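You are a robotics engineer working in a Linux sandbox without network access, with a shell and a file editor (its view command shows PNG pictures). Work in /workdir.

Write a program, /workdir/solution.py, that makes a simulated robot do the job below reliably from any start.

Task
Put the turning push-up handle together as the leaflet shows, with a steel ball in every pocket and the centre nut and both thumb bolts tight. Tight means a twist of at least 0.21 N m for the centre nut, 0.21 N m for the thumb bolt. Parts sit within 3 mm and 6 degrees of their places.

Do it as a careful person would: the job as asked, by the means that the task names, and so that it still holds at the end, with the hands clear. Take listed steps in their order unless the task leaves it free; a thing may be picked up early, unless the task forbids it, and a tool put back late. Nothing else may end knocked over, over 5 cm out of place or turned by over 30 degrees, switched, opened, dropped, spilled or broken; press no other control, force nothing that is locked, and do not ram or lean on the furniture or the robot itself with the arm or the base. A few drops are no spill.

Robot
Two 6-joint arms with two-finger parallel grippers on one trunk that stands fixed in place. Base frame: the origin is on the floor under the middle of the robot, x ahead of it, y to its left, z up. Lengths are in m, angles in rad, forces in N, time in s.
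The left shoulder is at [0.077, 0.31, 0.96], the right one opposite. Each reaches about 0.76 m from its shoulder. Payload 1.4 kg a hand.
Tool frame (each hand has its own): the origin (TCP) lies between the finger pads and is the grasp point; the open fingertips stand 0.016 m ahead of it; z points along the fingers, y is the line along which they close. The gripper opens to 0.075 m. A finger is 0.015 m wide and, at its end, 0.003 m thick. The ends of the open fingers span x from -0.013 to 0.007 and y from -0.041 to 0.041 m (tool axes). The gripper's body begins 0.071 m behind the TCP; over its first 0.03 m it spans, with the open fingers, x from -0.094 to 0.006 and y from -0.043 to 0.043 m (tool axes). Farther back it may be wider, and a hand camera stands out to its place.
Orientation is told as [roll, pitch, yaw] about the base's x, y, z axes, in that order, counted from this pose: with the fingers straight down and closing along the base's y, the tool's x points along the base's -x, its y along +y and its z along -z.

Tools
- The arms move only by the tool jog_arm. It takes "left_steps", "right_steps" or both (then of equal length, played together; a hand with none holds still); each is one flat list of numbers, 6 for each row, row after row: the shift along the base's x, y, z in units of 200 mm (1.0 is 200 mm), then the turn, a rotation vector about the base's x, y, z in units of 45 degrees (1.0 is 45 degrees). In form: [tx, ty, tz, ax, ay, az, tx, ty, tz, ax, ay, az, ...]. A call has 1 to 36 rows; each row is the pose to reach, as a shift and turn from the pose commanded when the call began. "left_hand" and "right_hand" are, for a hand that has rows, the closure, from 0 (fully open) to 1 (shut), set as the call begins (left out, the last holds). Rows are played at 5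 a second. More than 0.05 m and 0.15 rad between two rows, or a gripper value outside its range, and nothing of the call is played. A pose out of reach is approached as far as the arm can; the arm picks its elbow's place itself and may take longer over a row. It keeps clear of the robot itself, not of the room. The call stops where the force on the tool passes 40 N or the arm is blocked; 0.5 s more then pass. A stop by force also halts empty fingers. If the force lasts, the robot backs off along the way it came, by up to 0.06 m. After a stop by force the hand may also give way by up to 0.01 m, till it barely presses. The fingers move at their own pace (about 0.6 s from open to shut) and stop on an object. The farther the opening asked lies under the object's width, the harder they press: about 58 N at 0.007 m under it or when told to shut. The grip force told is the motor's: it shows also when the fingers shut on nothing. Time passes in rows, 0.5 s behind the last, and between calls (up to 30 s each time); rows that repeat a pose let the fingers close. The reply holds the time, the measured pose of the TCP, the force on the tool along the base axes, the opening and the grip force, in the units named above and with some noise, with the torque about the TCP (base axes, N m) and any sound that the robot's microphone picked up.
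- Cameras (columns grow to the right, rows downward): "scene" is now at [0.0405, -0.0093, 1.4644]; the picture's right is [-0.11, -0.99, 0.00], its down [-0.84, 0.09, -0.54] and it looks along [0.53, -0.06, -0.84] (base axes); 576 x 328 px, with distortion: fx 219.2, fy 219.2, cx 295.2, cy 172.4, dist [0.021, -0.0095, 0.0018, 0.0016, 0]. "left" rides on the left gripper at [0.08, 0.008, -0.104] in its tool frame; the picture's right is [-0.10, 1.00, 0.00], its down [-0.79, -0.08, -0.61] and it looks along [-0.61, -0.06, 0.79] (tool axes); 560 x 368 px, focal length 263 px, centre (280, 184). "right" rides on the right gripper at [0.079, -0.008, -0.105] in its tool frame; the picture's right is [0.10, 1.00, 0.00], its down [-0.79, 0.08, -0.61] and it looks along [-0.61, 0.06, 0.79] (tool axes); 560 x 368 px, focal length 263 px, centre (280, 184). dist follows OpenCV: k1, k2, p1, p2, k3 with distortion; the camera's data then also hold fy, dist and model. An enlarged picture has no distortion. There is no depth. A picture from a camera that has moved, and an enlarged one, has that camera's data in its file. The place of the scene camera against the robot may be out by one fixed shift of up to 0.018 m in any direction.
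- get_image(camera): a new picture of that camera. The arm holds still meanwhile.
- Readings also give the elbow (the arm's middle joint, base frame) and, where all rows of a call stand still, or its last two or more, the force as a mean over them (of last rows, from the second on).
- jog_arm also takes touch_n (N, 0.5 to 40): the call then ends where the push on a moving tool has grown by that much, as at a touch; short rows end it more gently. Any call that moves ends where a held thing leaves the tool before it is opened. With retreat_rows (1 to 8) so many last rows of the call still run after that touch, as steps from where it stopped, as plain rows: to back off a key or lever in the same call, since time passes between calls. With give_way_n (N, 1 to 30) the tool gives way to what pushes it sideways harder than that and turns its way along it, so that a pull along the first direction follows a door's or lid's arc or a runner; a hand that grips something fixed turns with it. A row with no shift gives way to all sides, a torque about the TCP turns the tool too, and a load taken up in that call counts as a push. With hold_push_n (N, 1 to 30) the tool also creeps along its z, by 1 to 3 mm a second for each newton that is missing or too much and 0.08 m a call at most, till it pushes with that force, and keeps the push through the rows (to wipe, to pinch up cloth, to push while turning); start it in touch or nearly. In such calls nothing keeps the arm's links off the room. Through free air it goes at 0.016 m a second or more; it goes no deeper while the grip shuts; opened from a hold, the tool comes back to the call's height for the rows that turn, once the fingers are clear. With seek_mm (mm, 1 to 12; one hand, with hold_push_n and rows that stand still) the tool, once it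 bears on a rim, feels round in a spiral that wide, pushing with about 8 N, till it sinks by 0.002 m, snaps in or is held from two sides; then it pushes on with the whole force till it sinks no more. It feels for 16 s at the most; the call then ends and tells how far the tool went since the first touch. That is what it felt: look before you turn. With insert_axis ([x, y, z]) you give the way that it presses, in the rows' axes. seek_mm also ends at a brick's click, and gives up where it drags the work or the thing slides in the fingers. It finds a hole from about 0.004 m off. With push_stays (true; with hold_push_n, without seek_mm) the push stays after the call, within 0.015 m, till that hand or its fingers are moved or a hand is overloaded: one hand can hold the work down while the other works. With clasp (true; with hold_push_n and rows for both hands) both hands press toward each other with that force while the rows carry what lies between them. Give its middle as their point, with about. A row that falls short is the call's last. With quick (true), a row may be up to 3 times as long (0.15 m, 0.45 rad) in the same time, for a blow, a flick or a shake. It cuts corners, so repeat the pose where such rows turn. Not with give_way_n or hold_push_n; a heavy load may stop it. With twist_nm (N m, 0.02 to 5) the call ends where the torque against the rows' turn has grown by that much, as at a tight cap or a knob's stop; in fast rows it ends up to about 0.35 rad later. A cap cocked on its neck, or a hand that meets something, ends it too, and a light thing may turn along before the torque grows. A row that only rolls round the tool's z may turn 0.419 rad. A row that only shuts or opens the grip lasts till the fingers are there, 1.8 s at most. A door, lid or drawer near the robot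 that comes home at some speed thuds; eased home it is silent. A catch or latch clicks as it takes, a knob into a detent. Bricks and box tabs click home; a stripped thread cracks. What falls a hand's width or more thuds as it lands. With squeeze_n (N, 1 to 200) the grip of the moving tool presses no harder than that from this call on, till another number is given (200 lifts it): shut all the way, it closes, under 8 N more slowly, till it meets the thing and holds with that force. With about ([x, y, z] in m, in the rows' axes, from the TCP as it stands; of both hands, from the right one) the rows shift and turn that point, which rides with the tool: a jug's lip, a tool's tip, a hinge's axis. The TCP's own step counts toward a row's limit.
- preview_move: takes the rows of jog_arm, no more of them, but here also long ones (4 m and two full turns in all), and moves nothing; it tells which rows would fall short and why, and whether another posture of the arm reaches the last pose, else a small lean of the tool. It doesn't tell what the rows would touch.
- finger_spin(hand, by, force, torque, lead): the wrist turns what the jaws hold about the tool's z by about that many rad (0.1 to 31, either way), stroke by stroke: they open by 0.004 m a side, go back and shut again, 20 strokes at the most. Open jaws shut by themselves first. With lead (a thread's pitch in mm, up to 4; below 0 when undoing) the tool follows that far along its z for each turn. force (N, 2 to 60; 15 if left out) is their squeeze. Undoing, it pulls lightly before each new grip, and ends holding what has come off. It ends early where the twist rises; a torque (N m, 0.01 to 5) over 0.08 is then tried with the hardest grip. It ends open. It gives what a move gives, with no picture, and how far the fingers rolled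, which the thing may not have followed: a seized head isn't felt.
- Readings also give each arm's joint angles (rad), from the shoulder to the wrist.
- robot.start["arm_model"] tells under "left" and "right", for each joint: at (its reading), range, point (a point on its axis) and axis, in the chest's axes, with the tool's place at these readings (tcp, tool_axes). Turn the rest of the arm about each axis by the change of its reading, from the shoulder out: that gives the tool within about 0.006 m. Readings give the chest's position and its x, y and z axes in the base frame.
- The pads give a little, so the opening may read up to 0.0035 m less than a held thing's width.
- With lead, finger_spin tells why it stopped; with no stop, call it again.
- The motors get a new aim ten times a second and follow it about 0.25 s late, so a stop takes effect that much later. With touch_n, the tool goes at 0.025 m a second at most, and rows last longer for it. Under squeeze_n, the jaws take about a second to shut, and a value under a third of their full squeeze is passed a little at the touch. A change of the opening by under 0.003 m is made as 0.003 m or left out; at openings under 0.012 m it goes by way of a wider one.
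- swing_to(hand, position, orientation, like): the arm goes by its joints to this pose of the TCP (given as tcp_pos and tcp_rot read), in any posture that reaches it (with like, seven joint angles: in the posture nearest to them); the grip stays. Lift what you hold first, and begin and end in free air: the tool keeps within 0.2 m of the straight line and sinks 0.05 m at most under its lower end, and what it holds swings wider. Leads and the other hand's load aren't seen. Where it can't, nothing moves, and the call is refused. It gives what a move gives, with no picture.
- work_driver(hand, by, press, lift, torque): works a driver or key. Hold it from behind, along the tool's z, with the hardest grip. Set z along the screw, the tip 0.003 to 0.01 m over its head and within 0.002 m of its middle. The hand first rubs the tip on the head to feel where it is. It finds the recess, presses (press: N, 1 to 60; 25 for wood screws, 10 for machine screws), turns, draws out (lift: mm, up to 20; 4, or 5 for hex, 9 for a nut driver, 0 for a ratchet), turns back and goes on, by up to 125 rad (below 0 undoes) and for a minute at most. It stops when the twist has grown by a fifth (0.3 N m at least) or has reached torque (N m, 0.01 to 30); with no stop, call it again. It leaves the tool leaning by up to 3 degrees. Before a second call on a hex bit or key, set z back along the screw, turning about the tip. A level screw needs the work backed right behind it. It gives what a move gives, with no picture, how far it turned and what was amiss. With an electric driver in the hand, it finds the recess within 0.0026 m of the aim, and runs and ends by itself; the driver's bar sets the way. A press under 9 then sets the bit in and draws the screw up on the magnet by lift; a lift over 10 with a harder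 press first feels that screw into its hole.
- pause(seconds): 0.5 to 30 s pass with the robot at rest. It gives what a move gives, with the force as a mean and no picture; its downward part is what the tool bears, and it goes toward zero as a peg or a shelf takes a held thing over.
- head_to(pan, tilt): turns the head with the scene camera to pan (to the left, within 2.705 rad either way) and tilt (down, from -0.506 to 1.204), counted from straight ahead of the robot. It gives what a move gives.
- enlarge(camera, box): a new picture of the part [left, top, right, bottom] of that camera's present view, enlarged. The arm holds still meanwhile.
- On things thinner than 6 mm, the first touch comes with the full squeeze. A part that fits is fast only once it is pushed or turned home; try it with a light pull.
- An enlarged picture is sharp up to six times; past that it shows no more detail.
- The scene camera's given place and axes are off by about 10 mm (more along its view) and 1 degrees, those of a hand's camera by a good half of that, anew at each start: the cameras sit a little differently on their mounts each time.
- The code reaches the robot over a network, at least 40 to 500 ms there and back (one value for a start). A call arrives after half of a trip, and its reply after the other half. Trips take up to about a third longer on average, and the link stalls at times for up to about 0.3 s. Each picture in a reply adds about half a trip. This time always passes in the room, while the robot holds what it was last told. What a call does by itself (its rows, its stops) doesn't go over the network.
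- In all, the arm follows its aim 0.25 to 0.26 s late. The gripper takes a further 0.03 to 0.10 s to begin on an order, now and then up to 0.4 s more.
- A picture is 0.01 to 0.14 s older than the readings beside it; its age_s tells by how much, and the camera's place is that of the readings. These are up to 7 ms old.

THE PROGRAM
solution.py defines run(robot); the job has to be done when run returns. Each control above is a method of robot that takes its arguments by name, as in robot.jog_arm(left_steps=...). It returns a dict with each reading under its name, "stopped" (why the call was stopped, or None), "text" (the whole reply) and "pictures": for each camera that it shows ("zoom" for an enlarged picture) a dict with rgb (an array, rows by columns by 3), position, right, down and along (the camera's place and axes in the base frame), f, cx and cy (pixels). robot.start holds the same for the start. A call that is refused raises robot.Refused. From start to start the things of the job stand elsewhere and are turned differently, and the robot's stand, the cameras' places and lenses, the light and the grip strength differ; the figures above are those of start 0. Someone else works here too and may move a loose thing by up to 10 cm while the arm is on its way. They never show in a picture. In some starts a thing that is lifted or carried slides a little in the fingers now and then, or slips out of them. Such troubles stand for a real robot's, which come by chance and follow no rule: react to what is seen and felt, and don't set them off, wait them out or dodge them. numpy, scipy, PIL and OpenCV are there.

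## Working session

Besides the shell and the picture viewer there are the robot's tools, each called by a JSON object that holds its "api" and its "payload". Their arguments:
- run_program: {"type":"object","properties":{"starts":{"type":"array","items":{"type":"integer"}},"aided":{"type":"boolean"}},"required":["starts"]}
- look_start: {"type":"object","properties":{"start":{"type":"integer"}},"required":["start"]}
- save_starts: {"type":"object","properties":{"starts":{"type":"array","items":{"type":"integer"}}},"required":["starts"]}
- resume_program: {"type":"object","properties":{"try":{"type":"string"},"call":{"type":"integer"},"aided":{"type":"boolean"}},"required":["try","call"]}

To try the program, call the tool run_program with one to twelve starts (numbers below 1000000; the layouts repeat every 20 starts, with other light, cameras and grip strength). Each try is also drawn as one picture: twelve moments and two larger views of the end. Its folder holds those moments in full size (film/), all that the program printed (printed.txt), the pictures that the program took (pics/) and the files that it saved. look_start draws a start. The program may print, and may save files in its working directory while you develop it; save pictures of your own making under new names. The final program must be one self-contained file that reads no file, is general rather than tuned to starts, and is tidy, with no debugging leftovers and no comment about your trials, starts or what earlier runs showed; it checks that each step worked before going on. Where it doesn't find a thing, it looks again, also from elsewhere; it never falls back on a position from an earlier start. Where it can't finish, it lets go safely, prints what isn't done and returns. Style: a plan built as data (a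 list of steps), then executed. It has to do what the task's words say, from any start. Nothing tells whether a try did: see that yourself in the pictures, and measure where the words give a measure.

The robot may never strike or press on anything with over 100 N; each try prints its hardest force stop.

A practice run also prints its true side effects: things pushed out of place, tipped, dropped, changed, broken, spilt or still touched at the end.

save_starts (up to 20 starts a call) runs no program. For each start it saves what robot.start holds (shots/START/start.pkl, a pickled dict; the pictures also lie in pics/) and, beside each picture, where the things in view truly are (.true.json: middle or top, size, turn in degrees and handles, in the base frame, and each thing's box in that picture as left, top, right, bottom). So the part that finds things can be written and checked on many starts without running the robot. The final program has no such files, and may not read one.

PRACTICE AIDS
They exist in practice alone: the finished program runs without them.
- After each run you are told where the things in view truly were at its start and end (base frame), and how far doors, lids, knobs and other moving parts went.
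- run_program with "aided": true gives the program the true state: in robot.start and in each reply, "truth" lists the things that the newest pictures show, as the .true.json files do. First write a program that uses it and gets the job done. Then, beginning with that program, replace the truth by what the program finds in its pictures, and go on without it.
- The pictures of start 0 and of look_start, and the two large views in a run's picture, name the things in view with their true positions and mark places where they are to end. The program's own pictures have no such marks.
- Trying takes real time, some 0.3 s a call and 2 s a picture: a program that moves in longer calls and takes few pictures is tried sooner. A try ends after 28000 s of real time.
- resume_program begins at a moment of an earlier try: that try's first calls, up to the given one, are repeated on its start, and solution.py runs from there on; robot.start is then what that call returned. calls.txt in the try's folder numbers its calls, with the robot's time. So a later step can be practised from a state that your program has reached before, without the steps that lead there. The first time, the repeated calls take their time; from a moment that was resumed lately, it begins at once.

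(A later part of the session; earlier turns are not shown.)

```bash
cd /workdir; cat src/l_steps.py src/m_plan.py
```

```text
# ---------------------------------------------------------------- the steps of the job

ORIGIN = np.zeros(3)


def calibrate_arms(bench):
    """Calibrates both arms on the base, then sets the head's camera by them."""
    base = bench.handle["base"]
    seen = base.pose
    for k, arm in enumerate(sorted(bench.arms, key=lambda arm: norm(shoulder(arm.hand) - base.middle))):
        bench.park(arm)
        calibrate(bench.room, arm, base, fixed=k > 0)
    bench.head_error = base.pose @ inv(seen) @ bench.head_error
    measured = base.middle
    bench.survey()
    if norm((base.middle - measured)[:2]) > 0.004:
        bench.head_error = seen @ inv(shifted(base.pose, measured - base.middle)) @ bench.head_error
        raise Trouble("the base was moved meanwhile")


def hover(bench, arm, place, height, part, points=None):
    """Brings the load over its place and measures both. `place` gives that place as the handle now stands."""
    bench.see_load(arm)
    bench.room.travel(arm, shifted(bench.tool_for(arm, place()), height * EZ))
    bench.see_load(arm)
    bench.see_handle(arm, part, points)
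    look_dev(bench, arm, part, place())  # DEV


def feel_in(bench, arm, place, travel, part, points=None):
    """Sets the load into a close fit, whose mouth it touches at `place` and in which it can sink by `travel`.
    A picture leaves the distance along its line of sight in doubt; one taken in touch with the mouth settles that."""
    feeler, touch = Feeler(arm, bench.tool_for(arm, place()), place()[:3, 3]), None
    for count, sunk in enumerate(feeler.pecks(70)):
        note("  peck", count, mm(feeler.landing()))  # DEV
        if count % 7 and abs(sunk) < 0.0014:
            continue
        if sunk > 0.002 and travel > 0.006:
            feeler.push_on(0.006)
        bench.see_load(arm)
        bench.see_handle(arm, part, points)
        look_dev(bench, arm, part, place())  # DEV
        height = (arm.held - place())[2, 3]
        if height < (-0.005 if touch is None else touch - min(0.55 * travel, 0.004)):
            return
        if height > 0.006:
            break
        sight, touch = unit(place()[:3, 3] - (arm.tool @ arm.mount)[:3, 3]), height
        mouth = shifted(place(), sight * height * sight[2] / (sight[2] ** 2 + 0.05))
        mouth[2, 3] = arm.held[2, 3]
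        feeler.expect(bench.tool_for(arm, mouth), mouth[:3, 3])
    arm.relax()
    raise Trouble(f"the {arm.load.kind.name} doesn't go in")


def check_seated(bench, arm, name, part, tolerance=0.002, **options):
    """Looks whether a part that was let go sits in its place; only then does it count as part of the handle."""
    found = bench.measure(arm, part, reach=0.003, **options)
    if found.quality < part.kind.clear or norm((found.pose - part.pose)[:3, 3]) > tolerance + 0.002:
        raise Trouble(f"the {part.kind.name} doesn't sit in its place")
    bench.handle[name] = part


def fill_pocket(bench, count):
    """Puts balls into empty pockets till so many are filled."""
    while len(POCKETS) - len(bench.empty_pockets()) < count:
        if not bench.loose(BALL):
            bench.look_round(BALL)
            if len(POCKETS) - len(bench.empty_pockets()) >= count:
                return
        k = bench.empty_pockets()[0]
        arm = bench.fetch(BALL, alike(BALL, bench.pocket(k)), 0.03)
        hover(bench, arm, lambda: bench.pocket(k), 0.025, bench.handle["base"])
        tool = arm.way.target @ arm.way.grasp
        arm.come_to(shifted(tool, 0.002 * EZ + (bench.pocket(k) - tool @ arm.grip)[:3, 3]))
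        ball = bench.let_go(arm, bench.pocket(k), 0.009)
        ball_dev(bench, arm, ball)  # DEV
        check_seated(bench, arm, ("ball", k), ball)


def count_balls(bench):
    bench.survey()
    fill_pocket(bench, len(POCKETS))


def fit_bush(bench):
    base = bench.handle["base"]

    def at(height):
        return shifted(base.pose, height * EZ)

    arm = bench.fetch(BUSH, alike(BUSH, at(PLATE_TOP)), 0.06)
    hover(bench, arm, lambda: at(STUD_TOP), 0.018, base)
    feel_in(bench, arm, lambda: at(STUD_STEP), STUD_STEP - PLATE_TOP, base)
    lower(arm, bench.tool_for(arm, at(PLATE_TOP + 0.002)))
    check_seated(bench, arm, "bush", bench.let_go(arm, at(PLATE_TOP), back=EZ))


def lower(arm, T):
    """Lowers the load, which its fit guides, to the height that it has with the tool at T."""
    for _ in range(3):
        lacking = (arm.tool - T)[2, 3]
        if lacking < 0.0015:
            return
        arm.follow(spaced(arm.goal, shifted(arm.goal, -min(lacking, (arm.goal - T)[2, 3] + 0.012) * EZ), 0.002))


def foresight(bench, disc):
    """How hard the later steps would be with the disc at this pose."""
    room, total = bench.room, 0.0
    bar = Thing(BAR, shifted(disc, (BAR_SEAT - DISC_SEAT) * EZ))
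    tools = (alike(BAR, bar.pose)[:2, None] @ pinches(BAR, ORIGIN, 0.0325, 0.008, (0,), range(-30, 41, 10)).tools).reshape(-1, 4, 4)
    arm = min(bench.arms, key=lambda arm: sum(norm(shoulder(arm.hand) - thing.middle) for thing in bench.loose(BAR)))
    total += min(4.0, (strain(arm, tools) + crowding(room.clearance(arm, tools, 0.04))).min())
    for side in (1, -1):
        hole = shifted(bar.pose, side * SOCKET_X * bar.axis)
        stance = best_stance(room, bench.arms, hole[:3, 3] + 0.02 * EZ, 0.0045, 0.04, (), (120, 60))
        total += min(stance.cost, 6.0) if stance else 8.0
    return total


def fit_disc(bench):
    base = bench.handle["base"]

    def at(height):
        return shifted(base.pose, height * EZ)

    targets = alike(DISC, at(DISC_SEAT))
    prices = np.tile([foresight(bench, T) for T in targets[:18]], 2)
    note("  prices", prices[:18].round(1))  # DEV
    arm = bench.fetch(DISC, targets, 0.05, prices - prices.min())
    hover(bench, arm, lambda: at(STUD_TOP), 0.016, base)
    feel_in(bench, arm, lambda: at(STUD_STEP), 0.003, base)
    arm.press(arm.tool, 3.0, arm.held[:3, 3])
    place = standing(base.pose[:2, 3], heading(arm.held[:3, 0]), arm.held[2, 3])
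    arm.relax()
    check_seated(bench, arm, "disc", bench.let_go(arm, place), 0.004)


def press_disc(bench):
    """Pushes the disc home with a fingertip on each side of the stud."""
    base, disc = bench.handle["base"], bench.handle["disc"]
    gap = 0.026
    for force in (22, 28, 32):
        stance = best_stance(bench.room, bench.arms, disc.pose[:3, 3] + 0.011 * EZ, 0, gap, [base, bench.handle["bush"]], (0,))
        if not stance:
            raise Trouble("the disc's middle is out of reach")
        arm, yaw = stance.arm, stance.yaws[0]

        def top():
            return apply(disc.pose, 0.008 * EZ)

        def tool(height):
            return stance.tool(yaw, top() + (height + 0.006 * np.sin(stance.pitch)) * EZ, 0)

        bench.park(arm)
        arm.open_to(gap)
        bench.room.travel(arm, tool(0.035))
        bench.see_handle(arm, disc)
        arm.come_to(tool(0.003))
        for share in np.linspace(0.15, 1, 7):
            level = shifted(tool(0), (arm.tool - tool(0))[2, 3] * EZ)
            arm.press(level, share * force, top(), 3)
            note("  press", round(share * force), mm(offset(tool(0), arm.tool)), arm.force)  # DEV
        arm.relax()
        arm.back_off(0.035)
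        bench.see_handle(arm, disc)
        found = bench.measure(arm, base)
        height = (disc.pose - found.pose)[2, 3]
        note("  disc height", mm(height))  # DEV
        base.pose = shifted(disc.pose @ inv(pose(disc.pose[:3, :3])) @ pose(base.pose[:3, :3]), -DISC_SEAT * EZ)
        if found.quality > base.kind.clear and height < DISC_SEAT + 0.0025:
            return
    raise Trouble("the disc doesn't go home")


def start_nut(bench):
    base, disc = bench.handle["base"], bench.handle["disc"]

    def at(height):
        return shifted(base.pose, height * EZ)

    arm = bench.fetch(NUT, alike(NUT, at(STUD_TOP - 0.008)), 0.04)
    hover(bench, arm, lambda: at(STUD_TOP), 0.022, disc)
    feel_in(bench, arm, lambda: at(STUD_TOP), 0.008, disc)
    lower(arm, bench.tool_for(arm, at(STUD_TOP - 0.008)))
    place = standing(base.pose[:2, 3], heading(arm.held[:3, 0]), at(STUD_TOP - 0.008)[2, 3])
    arm.relax()
    check_seated(bench, arm, "nut", bench.let_go(arm, place), turn=0.3)


UPRIGHT_WAY = [  # rows, then tilt (degrees), shift inward, height, push inward and push down at their end
    (0, 9, -0.003, 0.004, 0, 0), (6, 9, -0.003, -0.001, 0, 0.7), (12, 9, 0.001, -0.002, 1.0, 1.5),
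    (14, 0, 0, -0.005, 0.3, 2.0), (8, 0, 0, -0.0085, 0, 3.0), (4, 0, 0, -0.0085, 0, 0.5)]


def fit_upright(bench, side):
    """Sets the upright's foot tilted into the socket's mouth, draws it against the rim and rights it."""
    disc = bench.handle["disc"]

    def at(height):
        return disc.pose @ pose(p=(side * SOCKET_X, 0, height))

    arm = bench.fetch(UPRIGHT, alike(UPRIGHT, at(SOCKET_FLOOR)), 0.045)
    for attempt in range(4):
        hover(bench, arm, lambda: at(SOCKET_TOP), 0.022, disc)
        level, mouth = bench.tool_for(arm, at(SOCKET_TOP)), at(SOCKET_TOP)[:3, 3]
        inward = rz((0, 0, 0.5, -0.5)[attempt]) @ unit((shoulder(arm.hand) - mouth) * (1, 1, 0))

        def tilted(angle, along, height):
            return shifted(turned(level, angle * DEG * np.cross(EZ, inward), mouth), along * inward + height * EZ)

        arm.line(tilted(9, -0.003, 0.016), 0.005)
        arm.come_to(tilted(*UPRIGHT_WAY[0][1:4]))
        keys = np.vstack([np.linspace(a[1:], b[1:], b[0] + 1)[1:] for a, b in zip(UPRIGHT_WAY, UPRIGHT_WAY[1:])])
        lag = arm.lag()
        arm.play([arm.bearing(tilted(*key[:3]), key[3] * inward - key[4] * EZ, mouth) + lag for key in keys])
        note("  foot", mm((arm.held - at(SOCKET_FLOOR))[:3, 3]), round(tilt(arm.held) / DEG, 1))  # DEV
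        if (arm.held - at(SOCKET_FLOOR))[2, 3] < 0.003:
            check_seated(bench, arm, ("upright", side), bench.let_go(arm, at(SOCKET_FLOOR)))
            return
        arm.relax()
        arm.back_off(0.025)
    raise Trouble("the upright doesn't go into its socket")


UPRIGHT_PAIR = Shape().join(UPRIGHT.shape, (SOCKET_X, 0, 0)).join(UPRIGHT.shape, (-SOCKET_X, 0, 0))


def see_uprights(bench, arm, over):
    """Measures the uprights from both sides of the held bar, whose tool pose over them is `over`."""
    disc, uprights = bench.handle["disc"], [bench.handle["upright", side] for side in (1, -1)]
    points, views = np.vstack([apply(part.pose, skin(UPRIGHT)) for part in uprights]), []
    across = unit(over[:3, 1] * (1, 1, 0))
    for aside in (0.033, -0.033):
        poses = np.array([shifted(over, share * aside * across + 0.005 * EZ) for share in (1, 0.7, 0.4, 0)])
        free = bench.room.clearance(arm, poses, arm.gap, load=arm.load, grip=arm.grip) > 0.006
        arm.line(poses[np.argmax(free & (slack(arm.joints(poses)) > 0.04) | (np.arange(4) == 3))])
        views.append(arm.view(points, 0.01))
    pair = Thing(Kind("uprights", UPRIGHT_PAIR, [], 0.03, 0.07, 2), shifted(disc.pose, SOCKET_FLOOR * EZ))
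    prior, screens = belief((0.003, 0.003, 0.002), (0.003, 0.003, 0.02)), bench.room.screens(pair, uprights)
    found = best_fit(views, UPRIGHT_PAIR, pair.pose, prior, screens, enough=0.75)
    note("  pair", round(found.quality, 2), found.count, mm(offset(pair.pose, found.pose)))  # DEV
    if found.quality < UPRIGHT.clear:
        raise Trouble("the uprights aren't where they were")
    bench.move_handle(disc, shifted(found.pose, -SOCKET_FLOOR * EZ))
    arm.line(over)


def fit_bar(bench):
    """Feels one end of the bar onto its spigot, and then, if it hasn't followed, swings the other end onto its own."""
    disc = bench.handle["disc"]

    def at(height):
        T = shifted(disc.pose, (BAR_SEAT - DISC_SEAT + height) * EZ)
        return min(alike(BAR, T), key=lambda other: norm(offset(other, arm.way.target)[3:]))

    def slope():
        return abs(arm.held[2, 0])

    arm = bench.fetch(BAR, alike(BAR, shifted(disc.pose, (BAR_SEAT - DISC_SEAT) * EZ)), 0.04)
    spigot = SPIGOT_TOP - SHOULDER
    hover(bench, arm, lambda: at(0), 0.032, disc)
    for _ in range(5):
        see_uprights(bench, arm, bench.tool_for(arm, at(0.03)))
        arm.come_to(bench.tool_for(arm, at(0.012)))
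        arm.open_to(0, 5, squeeze_n=6)
        bench.see_load(arm)
        level, middle = bench.tool_for(arm, at(spigot)), at(spigot)[:3, 3]
        feeler = Feeler(arm, level, middle)
        for sunk in feeler.pecks(24):
            note("  peck a", mm(feeler.landing()))  # DEV
            if abs(sunk) > 0.0008:
                bench.see_load(arm)
                if slope() > 1.8 * DEG or sunk > 0.0035:
                    break
                feeler.expect(shifted(feeler.level, -sunk * EZ), middle)
        if slope() > 1.8 * DEG:
            low, high = sorted((apply(arm.held, (side * SOCKET_X, 0, 0)) for side in (1, -1)), key=lambda end: end[2])
            feeler.expect(shifted(feeler.level, feeler.landing()), high)
            for sunk in feeler.pecks(25, low, 0.003):
                note("  peck b", mm(feeler.landing()))  # DEV
                if sunk > 0.0018:
                    break
        arm.press(arm.tool, 4.0, middle)
        bench.see_load(arm)
        note("  bar", mm((arm.held - at(0))[:3, 3]), round(slope() / DEG, 1))  # DEV
        if slope() < 1.2 * DEG and (arm.held - at(0))[2, 3] < 0.002:
            arm.relax()
            check_seated(bench, arm, "bar", bench.let_go(arm, shifted(disc.pose, (BAR_SEAT - DISC_SEAT) * EZ), 0.014))
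            return
        arm.play([arm.joints(shifted(level, height * EZ)) + feeler.lag for height in np.linspace(-0.003, 0.008, 6)])
        arm.open_to(0, 3, squeeze_n=SQUEEZE[BAR])
        arm.back_off(0.017)
        bench.see_load(arm)
    raise Trouble("the bar doesn't go onto the uprights")


def start_bolt(bench, side):
    """Feeds a bolt's tip into the upright's bore and lets the bolt slide down to the thread."""
    bar = bench.handle["bar"]

    def at(height):
        return bar.pose @ pose(p=(side * SOCKET_X, 0, height))

    mouth, home = SPIGOT_TOP - SHOULDER - BAR_HALF, BAR_HALF - BOLT_SHANK + 0.004
    arm = bench.fetch(BOLT, alike(BOLT, at(-0.022)), 0.05)
    hover(bench, arm, lambda: at(BAR_HALF), 0.02, bar)
    feel_in(bench, arm, lambda: at(mouth), 0.02, bar)
    lower(arm, bench.tool_for(arm, at(-0.02)))
    arm.relax()
    bolt = bench.let_go(arm, at(home), 0.017, unit(0.5 * EZ - arm.tool[:3, 2] * (1, 1, 0)))
    check_seated(bench, arm, ("bolt", side), bolt, turn=0.5, turns=(0, 0.35, 0.7),
                 points=apply(bolt.pose, BOLT_LENGTH * EZ) + 0.018 * np.r_[np.eye(3), -np.eye(3)])


def tighten(bench, name):
    """Turns a knob down stroke by stroke till it bears, then tightens it with the hardest grip."""
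    knob = bench.handle[name]
    height, depth, lead = {NUT: (0.011, 0.006, 0.00125), BOLT: (BOLT_LENGTH - 0.004, 0.0045, 0.001)}[knob.kind]
    gap = 0.042

    def point():
        return apply(knob.pose, height * EZ)

    def at(yaw, rise=0.0):
        return stance.tool(yaw, point() + rise * EZ, depth)

    def look():
        found = bench.see_handle(arm, knob, point() + 0.016 * np.r_[np.eye(3), -np.eye(3)], turn=0.5,
                                 turns=(0, 0.35, 0.7), level=False)
        knob.pose = standing(knob.pose[:2, 3], heading(found.pose[:3, 0]), knob.pose[2, 3])

    def twist():
        return (arm.torque + np.cross(arm.tool[:3, 3] - point(), arm.force))[2]

    def grip(squeeze):
        arm.come_to(at(stance.yaws[0]), stops=(0.0,))
        arm.open_to(0, 4, squeeze_n=squeeze)
        if abs(arm.gap - 0.029) > 0.005:
            raise Trouble(f"the fingers missed the {knob.kind.name}")

    def go_back(yaws):
        arm.open_to(gap, 2)
        arm.follow([at(yaw, 0.005) for yaw in yaws[::-1]])

    stance = best_stance(bench.room, bench.arms, point(), depth, gap, [knob], (120, 60))
    if not stance:
        raise Trouble(f"the {knob.kind.name} is out of reach")
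    arm, friction, press = stance.arm, [0.05], 8.0
    note(" stance", arm.hand, round(stance.cost, 2), round(stance.pitch / DEG), (stance.yaws[[0, -1]] / DEG).round())  # DEV
    bench.park(arm)
    arm.open_to(gap)
    bench.room.travel(arm, at(stance.yaws[0], 0.025))
    look()
    arm.come_to(at(stance.yaws[0], 0.006))
    total, bears = 0.0, False
    for stroke in itertools.count():
        if total > 12 * 2 * np.pi or press > 26:
            raise Trouble(f"the {knob.kind.name} doesn't get tight")
        if stroke % 2 == 0 or bears:
            look()
        grip(200 if bears else 20)
        start = arm.tool
        if bears:
            reached = wrench_down(bench, stance, point(), press, twist, np.median(friction))
            if reached > TIGHT:
                break
            bears, press = reached > 0.12, press + 5 * (reached > 0.12)
        else:
            lag = arm.lag()
            bears = arm.play([arm.bearing(at(yaw), -1.5 * EZ, point()) + lag for yaw in stance.yaws[1:]], twist_nm=0.18)
            friction += [] if bears else [twist()]
        turn = -offset(start, arm.tool)[5]
        note("  stroke", stroke, round(turn / DEG), mm(offset(at(stance.yaws[0] - turn), arm.tool)[:3]), round(twist(), 2), arm.gap)  # DEV
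        total += max(turn, 0.3)
        knob.pose = shifted(turned(knob.pose, -turn * EZ, point()), -lead * turn / (2 * np.pi) * EZ)
        go_back(stance.yaws[stance.yaws > stance.yaws[0] - turn - 0.05])
    arm.open_to(gap, 3)
    arm.back_off(0.03)
    bench.see_handle(arm, bench.handle["disc" if knob.kind is NUT else "bar"])


TIGHT = 0.34


def wrench_down(bench, stance, point, press, twist, friction):
    """Turns a gripped knob in small steps till the twist is well over what is asked; returns the twist reached.
    The hand presses down and pushes against the turn, so that the handle stays put."""
    arm, start, twists = stance.arm, stance.arm.tool, [0.0] * 3
    lever = (point - bench.handle["base"].middle) * (1, 1, 0)
    counter = 0.8 * np.cross(EZ, lever) / (lever @ lever + 0.01 ** 2)
    for k, turn in enumerate(np.arange(0, np.ptp(stance.yaws), 2.5 * DEG)):
        now = max(np.mean(twists[-3:]), 0)
        force = (press + 12 * now) * min(1, (k + 1) / 2) * -EZ + now * counter
        arm.play([arm.bearing(turned(start, -turn * EZ, point), force, point, -now)] * 3)
        twists.append(twist() - friction)
        note("   wrench", k, round(twists[-1], 2), round(offset(start, arm.tool)[5] / DEG, 1), mm(offset(turned(start, -turn * EZ, point), arm.tool)[:3]), arm.force)  # DEV
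        if np.mean(twists[-3:]) > TIGHT or k > 7 and np.mean(twists[-3:]) < 0.04 or k > 11 and np.mean(twists[-3:]) < np.mean(twists[-10:-7]) + 0.01:
            break
    arm.relax()
    return np.mean(twists[-3:])


def hands_clear(bench):
    bench.park()
# ---------------------------------------------------------------- the plan

@dataclass
class Step:
    what: str
    action: callable
    arguments: tuple = ()


PLAN = [
    Step("find the parts", Bench.survey),
    Step("calibrate the arms", calibrate_arms),
    *(Step(f"put ball {count} into a pocket", fill_pocket, (count,)) for count in range(1, 7)),
    Step("see that every pocket holds a ball", count_balls),
    Step("put the bush on the stud", fit_bush),
    Step("put the disc on the bush", fit_disc),
    Step("press the disc home", press_disc),
    Step("put the nut on the stud", start_nut),
    Step("tighten the nut", tighten, ("nut",)),
    Step("put the first upright into its socket", fit_upright, (1,)),
    Step("put the second upright into its socket", fit_upright, (-1,)),
    Step("put the bar on the uprights", fit_bar),
    Step("put the first bolt in", start_bolt, (1,)),
    Step("tighten the first bolt", tighten, (("bolt", 1),)),
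    Step("put the second bolt in", start_bolt, (-1,)),
    Step("tighten the second bolt", tighten, (("bolt", -1),)),
    Step("take the hands away", hands_clear),
]
TRIES = 5


def carry_out(bench, step):
    """Does a step; after any trouble the hands let go, everything is looked at anew and the step is begun again."""
    for attempt in range(TRIES):
        try:
            if attempt:
                bench.make_safe()
                bench.survey()
            step.action(bench, *step.arguments)
            return True
        except (Trouble, bench.robot.Refused) as trouble:
            print(f"{step.what}: {trouble}")
    return False


def run(robot):
    bench = Bench(robot)
    for index, step in enumerate(PLAN):
        if not carry_out(bench, step):
            print("Not done: " + "; ".join(left.what for left in PLAN[index:]))
            try:
                bench.make_safe()
            except (Trouble, robot.Refused) as trouble:
                print(f"while letting go: {trouble}")
            return
    print("The handle is put together.")
```

```bash
cd /workdir; cat src/k_bench.py src/i_feel.py
```

```text
# ---------------------------------------------------------------- the bench: what is where, taking and putting down

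STOCK = {BASE: 1, DISC: 1, TRAY: 1, BLOCK: 1, BAR: 1, REST: 1, NUT: 1, BOLT: 2, BUSH: 1, UPRIGHT: 2, BALL: 6}
SQUEEZE = {BALL: 15, BUSH: 30, DISC: 200, NUT: 25, UPRIGHT: 25, BAR: 40, BOLT: 25}
PARKED = {hand: pose(tool_turn(0.5 * side, 20 * DEG), (0.24, 0.43 * side, 1.05)) for hand, side in SIDE.items()}
AWKWARD = 3.5     # the cost of a way above which a thing is rather put down and taken anew
DISC_SEAT = 0.028
BAR_SEAT = DISC_SEAT + SOCKET_FLOOR + SHOULDER + BAR_HALF


class Bench:
    """The arms, the loose things, and the handle as far as it is built."""

    def __init__(self, robot):
        self.robot, self.room, self.table = robot, Room(), None
        self.arms = [Arm(robot, hand) for hand in SIDE]
        self.head_error = None
        self.handle = {}        # the parts that are in place, by the names of their places
        self.blanks = []

    def loose(self, kind):
        return [thing for thing in self.room.things if thing.kind is kind and thing not in self.handle.values()]

    def pocket(self, k):
        return pose(p=apply(self.handle["base"].pose, POCKETS[k] + (PLATE_TOP + BALL_RADIUS) * EZ))

    def empty_pockets(self):
        return [k for k in range(len(POCKETS)) if ("ball", k) not in self.handle]

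    def is_parked(self, arm):
        return norm((arm.tool - PARKED[arm.hand])[:3, 3]) < 0.04

    def park(self, but=None):
        for arm in self.arms:
            if arm is not but and not self.is_parked(arm):
                self.room.travel(arm, PARKED[arm.hand])

    # ------------------------------------------------------------ looking with the head

    def survey(self):
        """Finds everything anew."""
        self.park()
        view = head_picture(self.robot)
        finder = Finder(view, self.blanks)
        if self.head_error is None:
            self.head_error = pose(p=-finder.height_error() * EZ)
        view.camera = self.head_error @ view.camera
        self.table = Table(finder)
        finder.keep_to(self.table)
        self.find_handle(finder)
        built = list(self.handle.values())
        counts = {kind: count - sum(part.kind is kind for part in built) for kind, count in STOCK.items()}
        self.room.things, self.room.furniture = built + finder.find_all(counts), self.table.solids()
        self.claim_balls()
        surveyed(self, finder)  # DEV

    def find_handle(self, finder):
        """Finds the handle by its topmost large part. Balls that show are left to be found again."""
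        name, kind, rise = next(entry for entry in (("bar", BAR, BAR_SEAT - 0.016), ("disc", DISC, DISC_SEAT),
                                                    ("base", BASE, 0)) if entry[0] in self.handle or entry[1] is BASE)
        found = finder.candidates(kind, 3, rise)
        if not found or found[0][0] < SURE:
            raise Trouble(f"the handle's {name} isn't in view")
        self.move_handle(self.handle.setdefault(name, found[0][1]), found[0][1].pose)
        if kind is BASE:
            self.handle = {place: part for place, part in self.handle.items() if part.kind is not BALL}
        for part in self.handle.values():
            finder.explain(part)

    def claim_balls(self):
        for ball, k in itertools.product(self.loose(BALL), self.empty_pockets()):
            if norm((ball.pose - self.pocket(k))[:2, 3]) < 0.006:
                ball.pose, self.handle["ball", k] = self.pocket(k), ball

    def move_handle(self, part, seen):
        """Moves the whole handle so that one of its parts is where it was seen."""
        turn = heading(seen[:3, 0]) - heading(part.pose[:3, 0])
        R = rz(wrap(turn, 2 * np.pi / part.kind.fold) if part.kind in (BASE, DISC, BAR) else 0.0)
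        change = pose(R, seen[:3, 3] - R @ part.pose[:3, 3])
        for other in self.handle.values():
            other.pose = change @ other.pose

    # ------------------------------------------------------------ looking with the hands

    def look_round(self, kind):
        """Looks down on the table with the hands' cameras for a thing that the head doesn't see."""
        for across, along in itertools.product((0.25, 0.65, -0.25, -0.65), (-0.45, 0.3)):
            point = apply(self.table.pose, self.table.half * (along, across, 0))
            arm = min(self.arms, key=lambda arm: norm(shoulder(arm.hand) - point))
            point -= max(norm((point - shoulder(arm.hand))[:2]) - 0.45, 0) * unit((point - shoulder(arm.hand)) * (1, 1, 0))
            tools = self.room.vantages(arm, point, 0.17, 0.03)
            if not len(tools):
                continue
            self.park(arm)
            self.room.travel(arm, tools[np.argmin(unit(point - (tools @ arm.mount)[:, :3, 3])[:, 2])])
            finder = Finder(overhead([arm.view(point, 1.0)]), self.blanks)
            finder.keep_to(self.table)
            for thing in self.room.things:
                finder.explain(thing, 0.005)
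            self.room.things += finder.find(kind, STOCK[kind] - sum(thing.kind is kind for thing in self.room.things))
            self.claim_balls()
            note("  look round", point, [x[:3] for x in finder.log[:4]])  # DEV
            if sum(thing.kind is kind for thing in self.room.things) == STOCK[kind]:
                return

    def see_loose(self, arm, thing, reach):
        """Measures a loose thing. Its offset is put down to the arm, so that its neighbours stay its neighbours."""
        view = arm.view(apply(thing.pose, skin(thing.kind)), reach + 0.003)
        prior, screens = resting(thing, 0.004, 0.002), self.room.screens(thing)
        found = search(view, thing, reach, prior, screens)
        if thing.kind in (BAR, BOLT):
            found = best_fit([view], thing.kind.shape, found.pose, prior, screens, enough=0.75)
        note("  loose", thing.kind.name, round(found.quality, 2), found.count, mm(offset(thing.pose, found.pose)))  # DEV
        if found.quality < thing.kind.clear:
            self.blanks.append(Thing(thing.kind, thing.pose))
            raise Trouble(f"the {thing.kind.name} isn't where it was seen")
        miss = thing.middle - Thing(thing.kind, found.pose).middle
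        thing.pose = shifted(found.pose, miss)
        arm.nudge(miss)

    def see_load(self, arm):
        """Measures how the thing sits in the fingers."""
        thing = Thing(arm.load.kind, arm.held)
        if not arm.way.fits(arm.gap):
            raise Trouble(f"the {thing.kind.name} isn't in the fingers")
        view = arm.view(apply(thing.pose, skin(thing.kind)), 0.006)
        view.screens.pop()
        thing.pose, tool = arm.held, arm.tool
        axes, roll = tool[:3, :3].T, {BOLT: 0.3, BAR: 0.15}.get(thing.kind, 0.01)
        prior = play_about(thing, apply(tool, pinch_point(0.007)), axes * [[0.003], [0.0015], [0.003]],
                           np.vstack([axes * [[0.03], [0.07], [0.03]], roll * thing.axis]))
        found = best_fit([view], thing.kind.shape, thing.pose, prior, tries=20 * (thing.kind in (BAR, BOLT)))
        if found.quality < 0.8:
            found = max(found, search(view, thing, 0.008, prior, level=False), key=lambda other: other.quality)
        if found.quality < 0.6 and thing.kind is not BALL:
            found = max(found, best_fit([view], thing.kind.shape, thing.pose, prior / 9, tries=40, enough=0.7),
                        key=lambda other: other.quality)
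        note("  load", round(found.quality, 2), found.count, mm(offset(thing.pose, found.pose)), arm.gap)  # DEV
        if found.quality < thing.kind.clear:
            raise Trouble(f"the {thing.kind.name} can't be made out in the fingers")
        arm.grip = inv(arm.tool) @ found.pose

    def measure(self, arm, part, points=None, turn=0.02, reach=0.006, turns=(0.0,), level=True):
        """Fits a part of the handle near where it should be."""
        points = apply(part.pose, skin(part.kind)) if points is None else points
        view, screens = arm.view(points, reach + 0.002), self.room.screens(part)
        found = search(view, part, reach, belief(0.003, (0.005, 0.005, turn)), screens, turns, level)
        note("  part", part.kind.name, round(found.quality, 2), found.count, mm(offset(part.pose, found.pose)))  # DEV
        return found

    def see_handle(self, arm, part, points=None, **options):
        """Measures where the handle is, by one of its parts."""
        found = self.measure(arm, part, points, **options)
        if found.quality < part.kind.clear + 0.25:
            wider = dict(turn=0.05, turns=(0, -0.1, 0.1, -0.2, 0.2)) | options
            found = max(found, self.measure(arm, part, points, reach=0.016, **wider), key=lambda other: other.quality)
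        if found.quality > part.kind.clear:
            self.move_handle(part, found.pose)
            return found
        raise Trouble(f"the handle's {part.kind.name} isn't where it was")

    # ------------------------------------------------------------ taking and putting down

    def fetch(self, kind, targets, rise, prices=0.0):
        """Takes a loose part in a way that can bring it to one of the targets; returns the arm that holds it."""
        if not self.loose(kind):
            self.look_round(kind)
        if not self.loose(kind):
            raise Trouble(f"no {kind.name} was found")
        for attempt in range(3):
            errands = [Errand(self.room, thing, fitting_grasps(kind), targets, rise, prices) for thing in self.loose(kind)]
            way = min(filter(None, (errand.best(self.arms) for errand in errands)), default=None,
                      key=lambda way: way.cost + 0.3 * self.is_parked(way.arm))
            if not way or way.cost > AWKWARD and not attempt:
                detour = self.detour(errands, way.cost - 1 if way else np.inf)
                if detour:
                    self.take(detour)
                    self.put_down(detour.arm, detour.target)
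                    continue
            if way:
                self.take(way)
                return way.arm
            break
        raise Trouble(f"the {kind.name} can't be taken so as to fit it")

    def detour(self, errands, limit):
        """A way to put a thing down elsewhere on the table, or turned, so that its errand costs less than the limit."""
        for errand in errands:
            thing, ways = errand.thing, []
            options = [(errand.best(self.arms, T), T) for T in self.resting_places(thing)]
            options = [(onward.cost, T) for onward, T in options if onward and onward.cost < limit]
            for cost, T in sorted(options, key=lambda option: option[0])[:40]:
                targets = T[None] if thing.kind is BOLT else alike(thing.kind, T)[::1 if thing.kind is BAR else 6]
                ways += filter(None, [Errand(self.room, thing, moving_grasps(thing.kind), targets, 0.03, cost).best(self.arms)])
                if len(ways) > 4:
                    break
            if ways:
                return min(ways, key=lambda way: way.cost)
        return None

    def resting_places(self, thing, count=90):
        """Free poses on the table, within easy reach, in which a thing would rest."""
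        spots = self.table.free_spots(0.03 + thing.kind.radius / 2)
        reach = np.min([np.linalg.norm((spots - shoulder(hand))[:, :2], axis=1) for hand in SIDE], 0)
        spots, poses, chance = spots[(reach > 0.2) & (reach < 0.52)], SIGNS[thing.kind][1][0][1], self.room.chance
        solids, places = self.room.solids([thing]), []
        for _ in range(40 * count):
            T = poses[chance.integers(len(poses))]
            T = shifted(T, (chance.choice(spots) - Thing(thing.kind, T).middle) * (1, 1, 0))
            if distance_to(solids, apply(T, skin(thing.kind))).min() > 0.018:
                places.append(T)
            if len(places) == count:
                break
        return places

    def take(self, way):
        arm, thing = way.arm, way.thing
        note(" take", thing.kind.name, thing.middle, arm.hand, "cost", round(way.cost, 2), slants(way), mm([way.width, way.opening]), round(way.skew / DEG))  # DEV
        self.park(arm)
        try:
            self.reach_for(way)
            arm.open_to(0, 5, squeeze_n=SQUEEZE[thing.kind])
            arm.grip = inv(arm.tool) @ turned(thing.pose, way.skew * EZ, apply(arm.tool, 0.012 * EZ))
        finally:
            arm.assume(arm.errors)
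        if not way.fits(arm.gap):
            self.blanks.append(Thing(thing.kind, thing.pose))
            arm.open_to(max(way.opening, arm.gap + 0.01), 3)
            raise Trouble(f"the fingers missed the {thing.kind.name}")
        arm.load, arm.way, arm.origin, thing.pose = thing, way, arm.held, None
        arm.back_off(0.01)
        arm.back_off(0.03, retreat(arm.tool))

    def reach_for(self, way):
        """Brings the open fingers round a thing, looking at it twice on the way."""
        arm, thing, tool, back = way.arm, way.thing, way.tool, retreat(way.tool)
        distances = np.array([0.03, 0.045, 0.06, 0.08])
        hovers = np.array([shifted(tool, distance * back) for distance in distances])
        free = np.minimum(self.room.clearance(arm, hovers, way.opening), 0.02) - 0.01 * distances
        first = distances[np.argmax(np.where(slack(arm.joints(hovers)) > 0.04, free, -1))]
        arm.open_to(way.opening)
        self.room.travel(arm, shifted(tool, first * back))
        for distance, reach in ((first, 0.018), (0.015, 0.005)):
            if distance < first:
                arm.line(shifted(tool, distance * back))
            before = Thing(thing.kind, thing.pose)
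            self.see_loose(arm, thing, reach)
            turn = offset(before.pose, thing.pose)[3:] if thing.kind in (NUT, DISC) else swing(before.axis, thing.axis)
            tool = turned(tool, turn, thing.middle)
            if norm((arm.tool - shifted(tool, distance * back))[:2, 3]) > 0.005:
                arm.line(shifted(tool, distance * back))
        arm.come_to(tool, back)

    def tool_for(self, arm, place):
        """The tool's pose that has the load at a place, turned about the vertical as its way was planned."""
        tool = place @ inv(arm.grip)
        if arm.load.kind is BAR:
            return tool
        return turned(tool, offset(tool, arm.way.target @ arm.way.grasp)[5] * EZ, place[:3, 3])

    def let_go(self, arm, place, wider=0.012, back=None):
        """Opens the fingers on a thing that now rests at a place, and leaves it."""
        arm.open_to(arm.gap + wider, 4)
        thing, arm.load = arm.load, None
        thing.pose = place
        arm.back_off(0.04, retreat(arm.tool) if back is None else back)
        return thing

    def put_down(self, arm, place):
        """Sets the load down on the table."""
        kind, tool = arm.load.kind, place @ inv(arm.grip) if place is arm.origin else place @ arm.way.grasp
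        self.room.travel(arm, shifted(tool, 0.025 * EZ))
        try:
            self.see_load(arm)
        except Trouble:
            if not arm.way.fits(arm.gap):
                raise
        held, resting_thing = Thing(kind, tool @ arm.grip), Thing(kind, place)
        tool = shifted(turned(tool, swing(held.axis, resting_thing.axis), held.middle), resting_thing.middle - held.middle)
        arm.come_to(shifted(tool, 0.003 * EZ))
        arm.press(tool, 1.0, arm.tool[:3, 3])
        self.let_go(arm, place)

    def make_safe(self):
        """Puts back what a hand holds and takes the hands away."""
        for arm in self.arms:
            if self.is_parked(arm):
                continue
            if arm.load:
                try:
                    arm.back_off(0.03)
                    if arm.way.fits(arm.gap):
                        self.put_down(arm, arm.origin)
                except Trouble as trouble:
                    print(f"while putting the {arm.load.kind.name} back: {trouble}")
            if arm.load:
                self.room.things.remove(arm.load)
                arm.load = None
            arm.relax()
            arm.open_to(arm.gap + 0.01, 3)
            arm.back_off(0.03, retreat(arm.tool))
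        self.park()
# ---------------------------------------------------------------- finding a hole by touch

PECK_DEPTH = 0.006
PECK_GRID = np.stack(np.meshgrid(*[np.arange(-48, 49) * 1e-4] * 2, indexing="ij"), -1)


class Feeler:
    """Brings a held part into a close fit. At the tool pose `level` it just touches at `point`."""

    def __init__(self, arm, level, point):
        self.arm, self.level, self.point = arm, level, point
        if (arm.tool - level)[2, 3] < 0.016:
            arm.line(shifted(level, 0.018 * EZ), 0.005)
        arm.come_to(shifted(level, 0.003 * EZ), stops=(0.018, 0.008, 0.003, 0.0), tolerance=0.0007)
        self.lag, self.bias, self.rise, self.touching, self.misses = arm.lag(), np.zeros(3), 0.009, False, []
        give = apply(arm.at(arm.bearing(level, -EZ, point)) @ inv(level), point) - point
        self.stiffness, self.slant = -1 / give[2], give / -give[2] * (1, 1, 0)

    def aim(self, shift, force=0.0, pivot=None):
        T = shifted(self.level, shift + self.bias)
        if pivot is not None:
            side = unit(np.cross(EZ, self.point - pivot))
            T = turned(shifted(T, -(shift @ side) * side), shift @ side / norm(self.point - pivot) * EZ, pivot)
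        return self.arm.bearing(T, -force * EZ, self.point) + self.lag

    def landing(self):
        """Where the part came down, and how far it has sunk."""
        shift = apply(self.arm.tool @ inv(self.level), self.point) - self.point
        return shift + min(shift[2], 0) * self.slant

    def likeliest(self, spread):
        """Where the fit is likeliest to be, after the misses so far."""
        odds = (1 + (PECK_GRID ** 2).sum(-1) / spread ** 2) ** -2.5
        for age, miss in enumerate(self.misses[::-1]):
            odds *= 1 - 0.75 * 0.97 ** age * np.exp(-(((PECK_GRID - miss[:2]) ** 2).sum(-1) / 0.00055 ** 2) ** 2)
        return np.r_[PECK_GRID.reshape(-1, 2)[ndimage.gaussian_filter(odds, 4).argmax()], 0]

    def pecks(self, count, pivot=None, spread=0.0016):
        """Sets the part down lightly again and again, each time where it is likeliest to go in, and yields how far
        it sank. With a pivot, the part is swung about that."""
        arm, self.misses = self.arm, []
        aside = 0.003 * unit(np.cross(EZ, shoulder(arm.hand) - self.point))
        for _ in range(count):
            wanted = self.likeliest(spread)
            if self.touching:
                start, top = arm.tool[2, 3], wanted + self.rise * EZ
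                arm.play([self.aim(wanted, 0, pivot)] + [self.aim(top + aside)] * 2 + [self.aim(top, 0, pivot)])
                self.rise = np.clip(self.rise + 0.5 * (0.0028 - arm.tool[2, 3] + start), 0.003, 0.018)
            arm.play([self.aim(wanted + height * EZ, 0, pivot) for height in (0.003, 0.0015, 0)]
                     + [self.aim(wanted, share * PECK_DEPTH * self.stiffness, pivot) for share in (0.3, 0.6, 1, 1)])
            self.touching, landed = True, self.landing()
            self.bias[:2] = np.clip(self.bias + 0.4 * (wanted - landed), -0.004, 0.004)[:2]
            self.misses.append(landed)
            yield -landed[2]

    def push_on(self, depth):
        """Lets the part sink farther by so much, if it will."""
        self.arm.follow(spaced(self.arm.goal, shifted(self.arm.goal, -depth * EZ), 0.0015))

    def expect(self, level, point):
        """Takes another pose for the touch."""
        before = self.landing()
        self.level, self.point = level, point
        self.misses = [miss + self.landing() - before for miss in self.misses]
```

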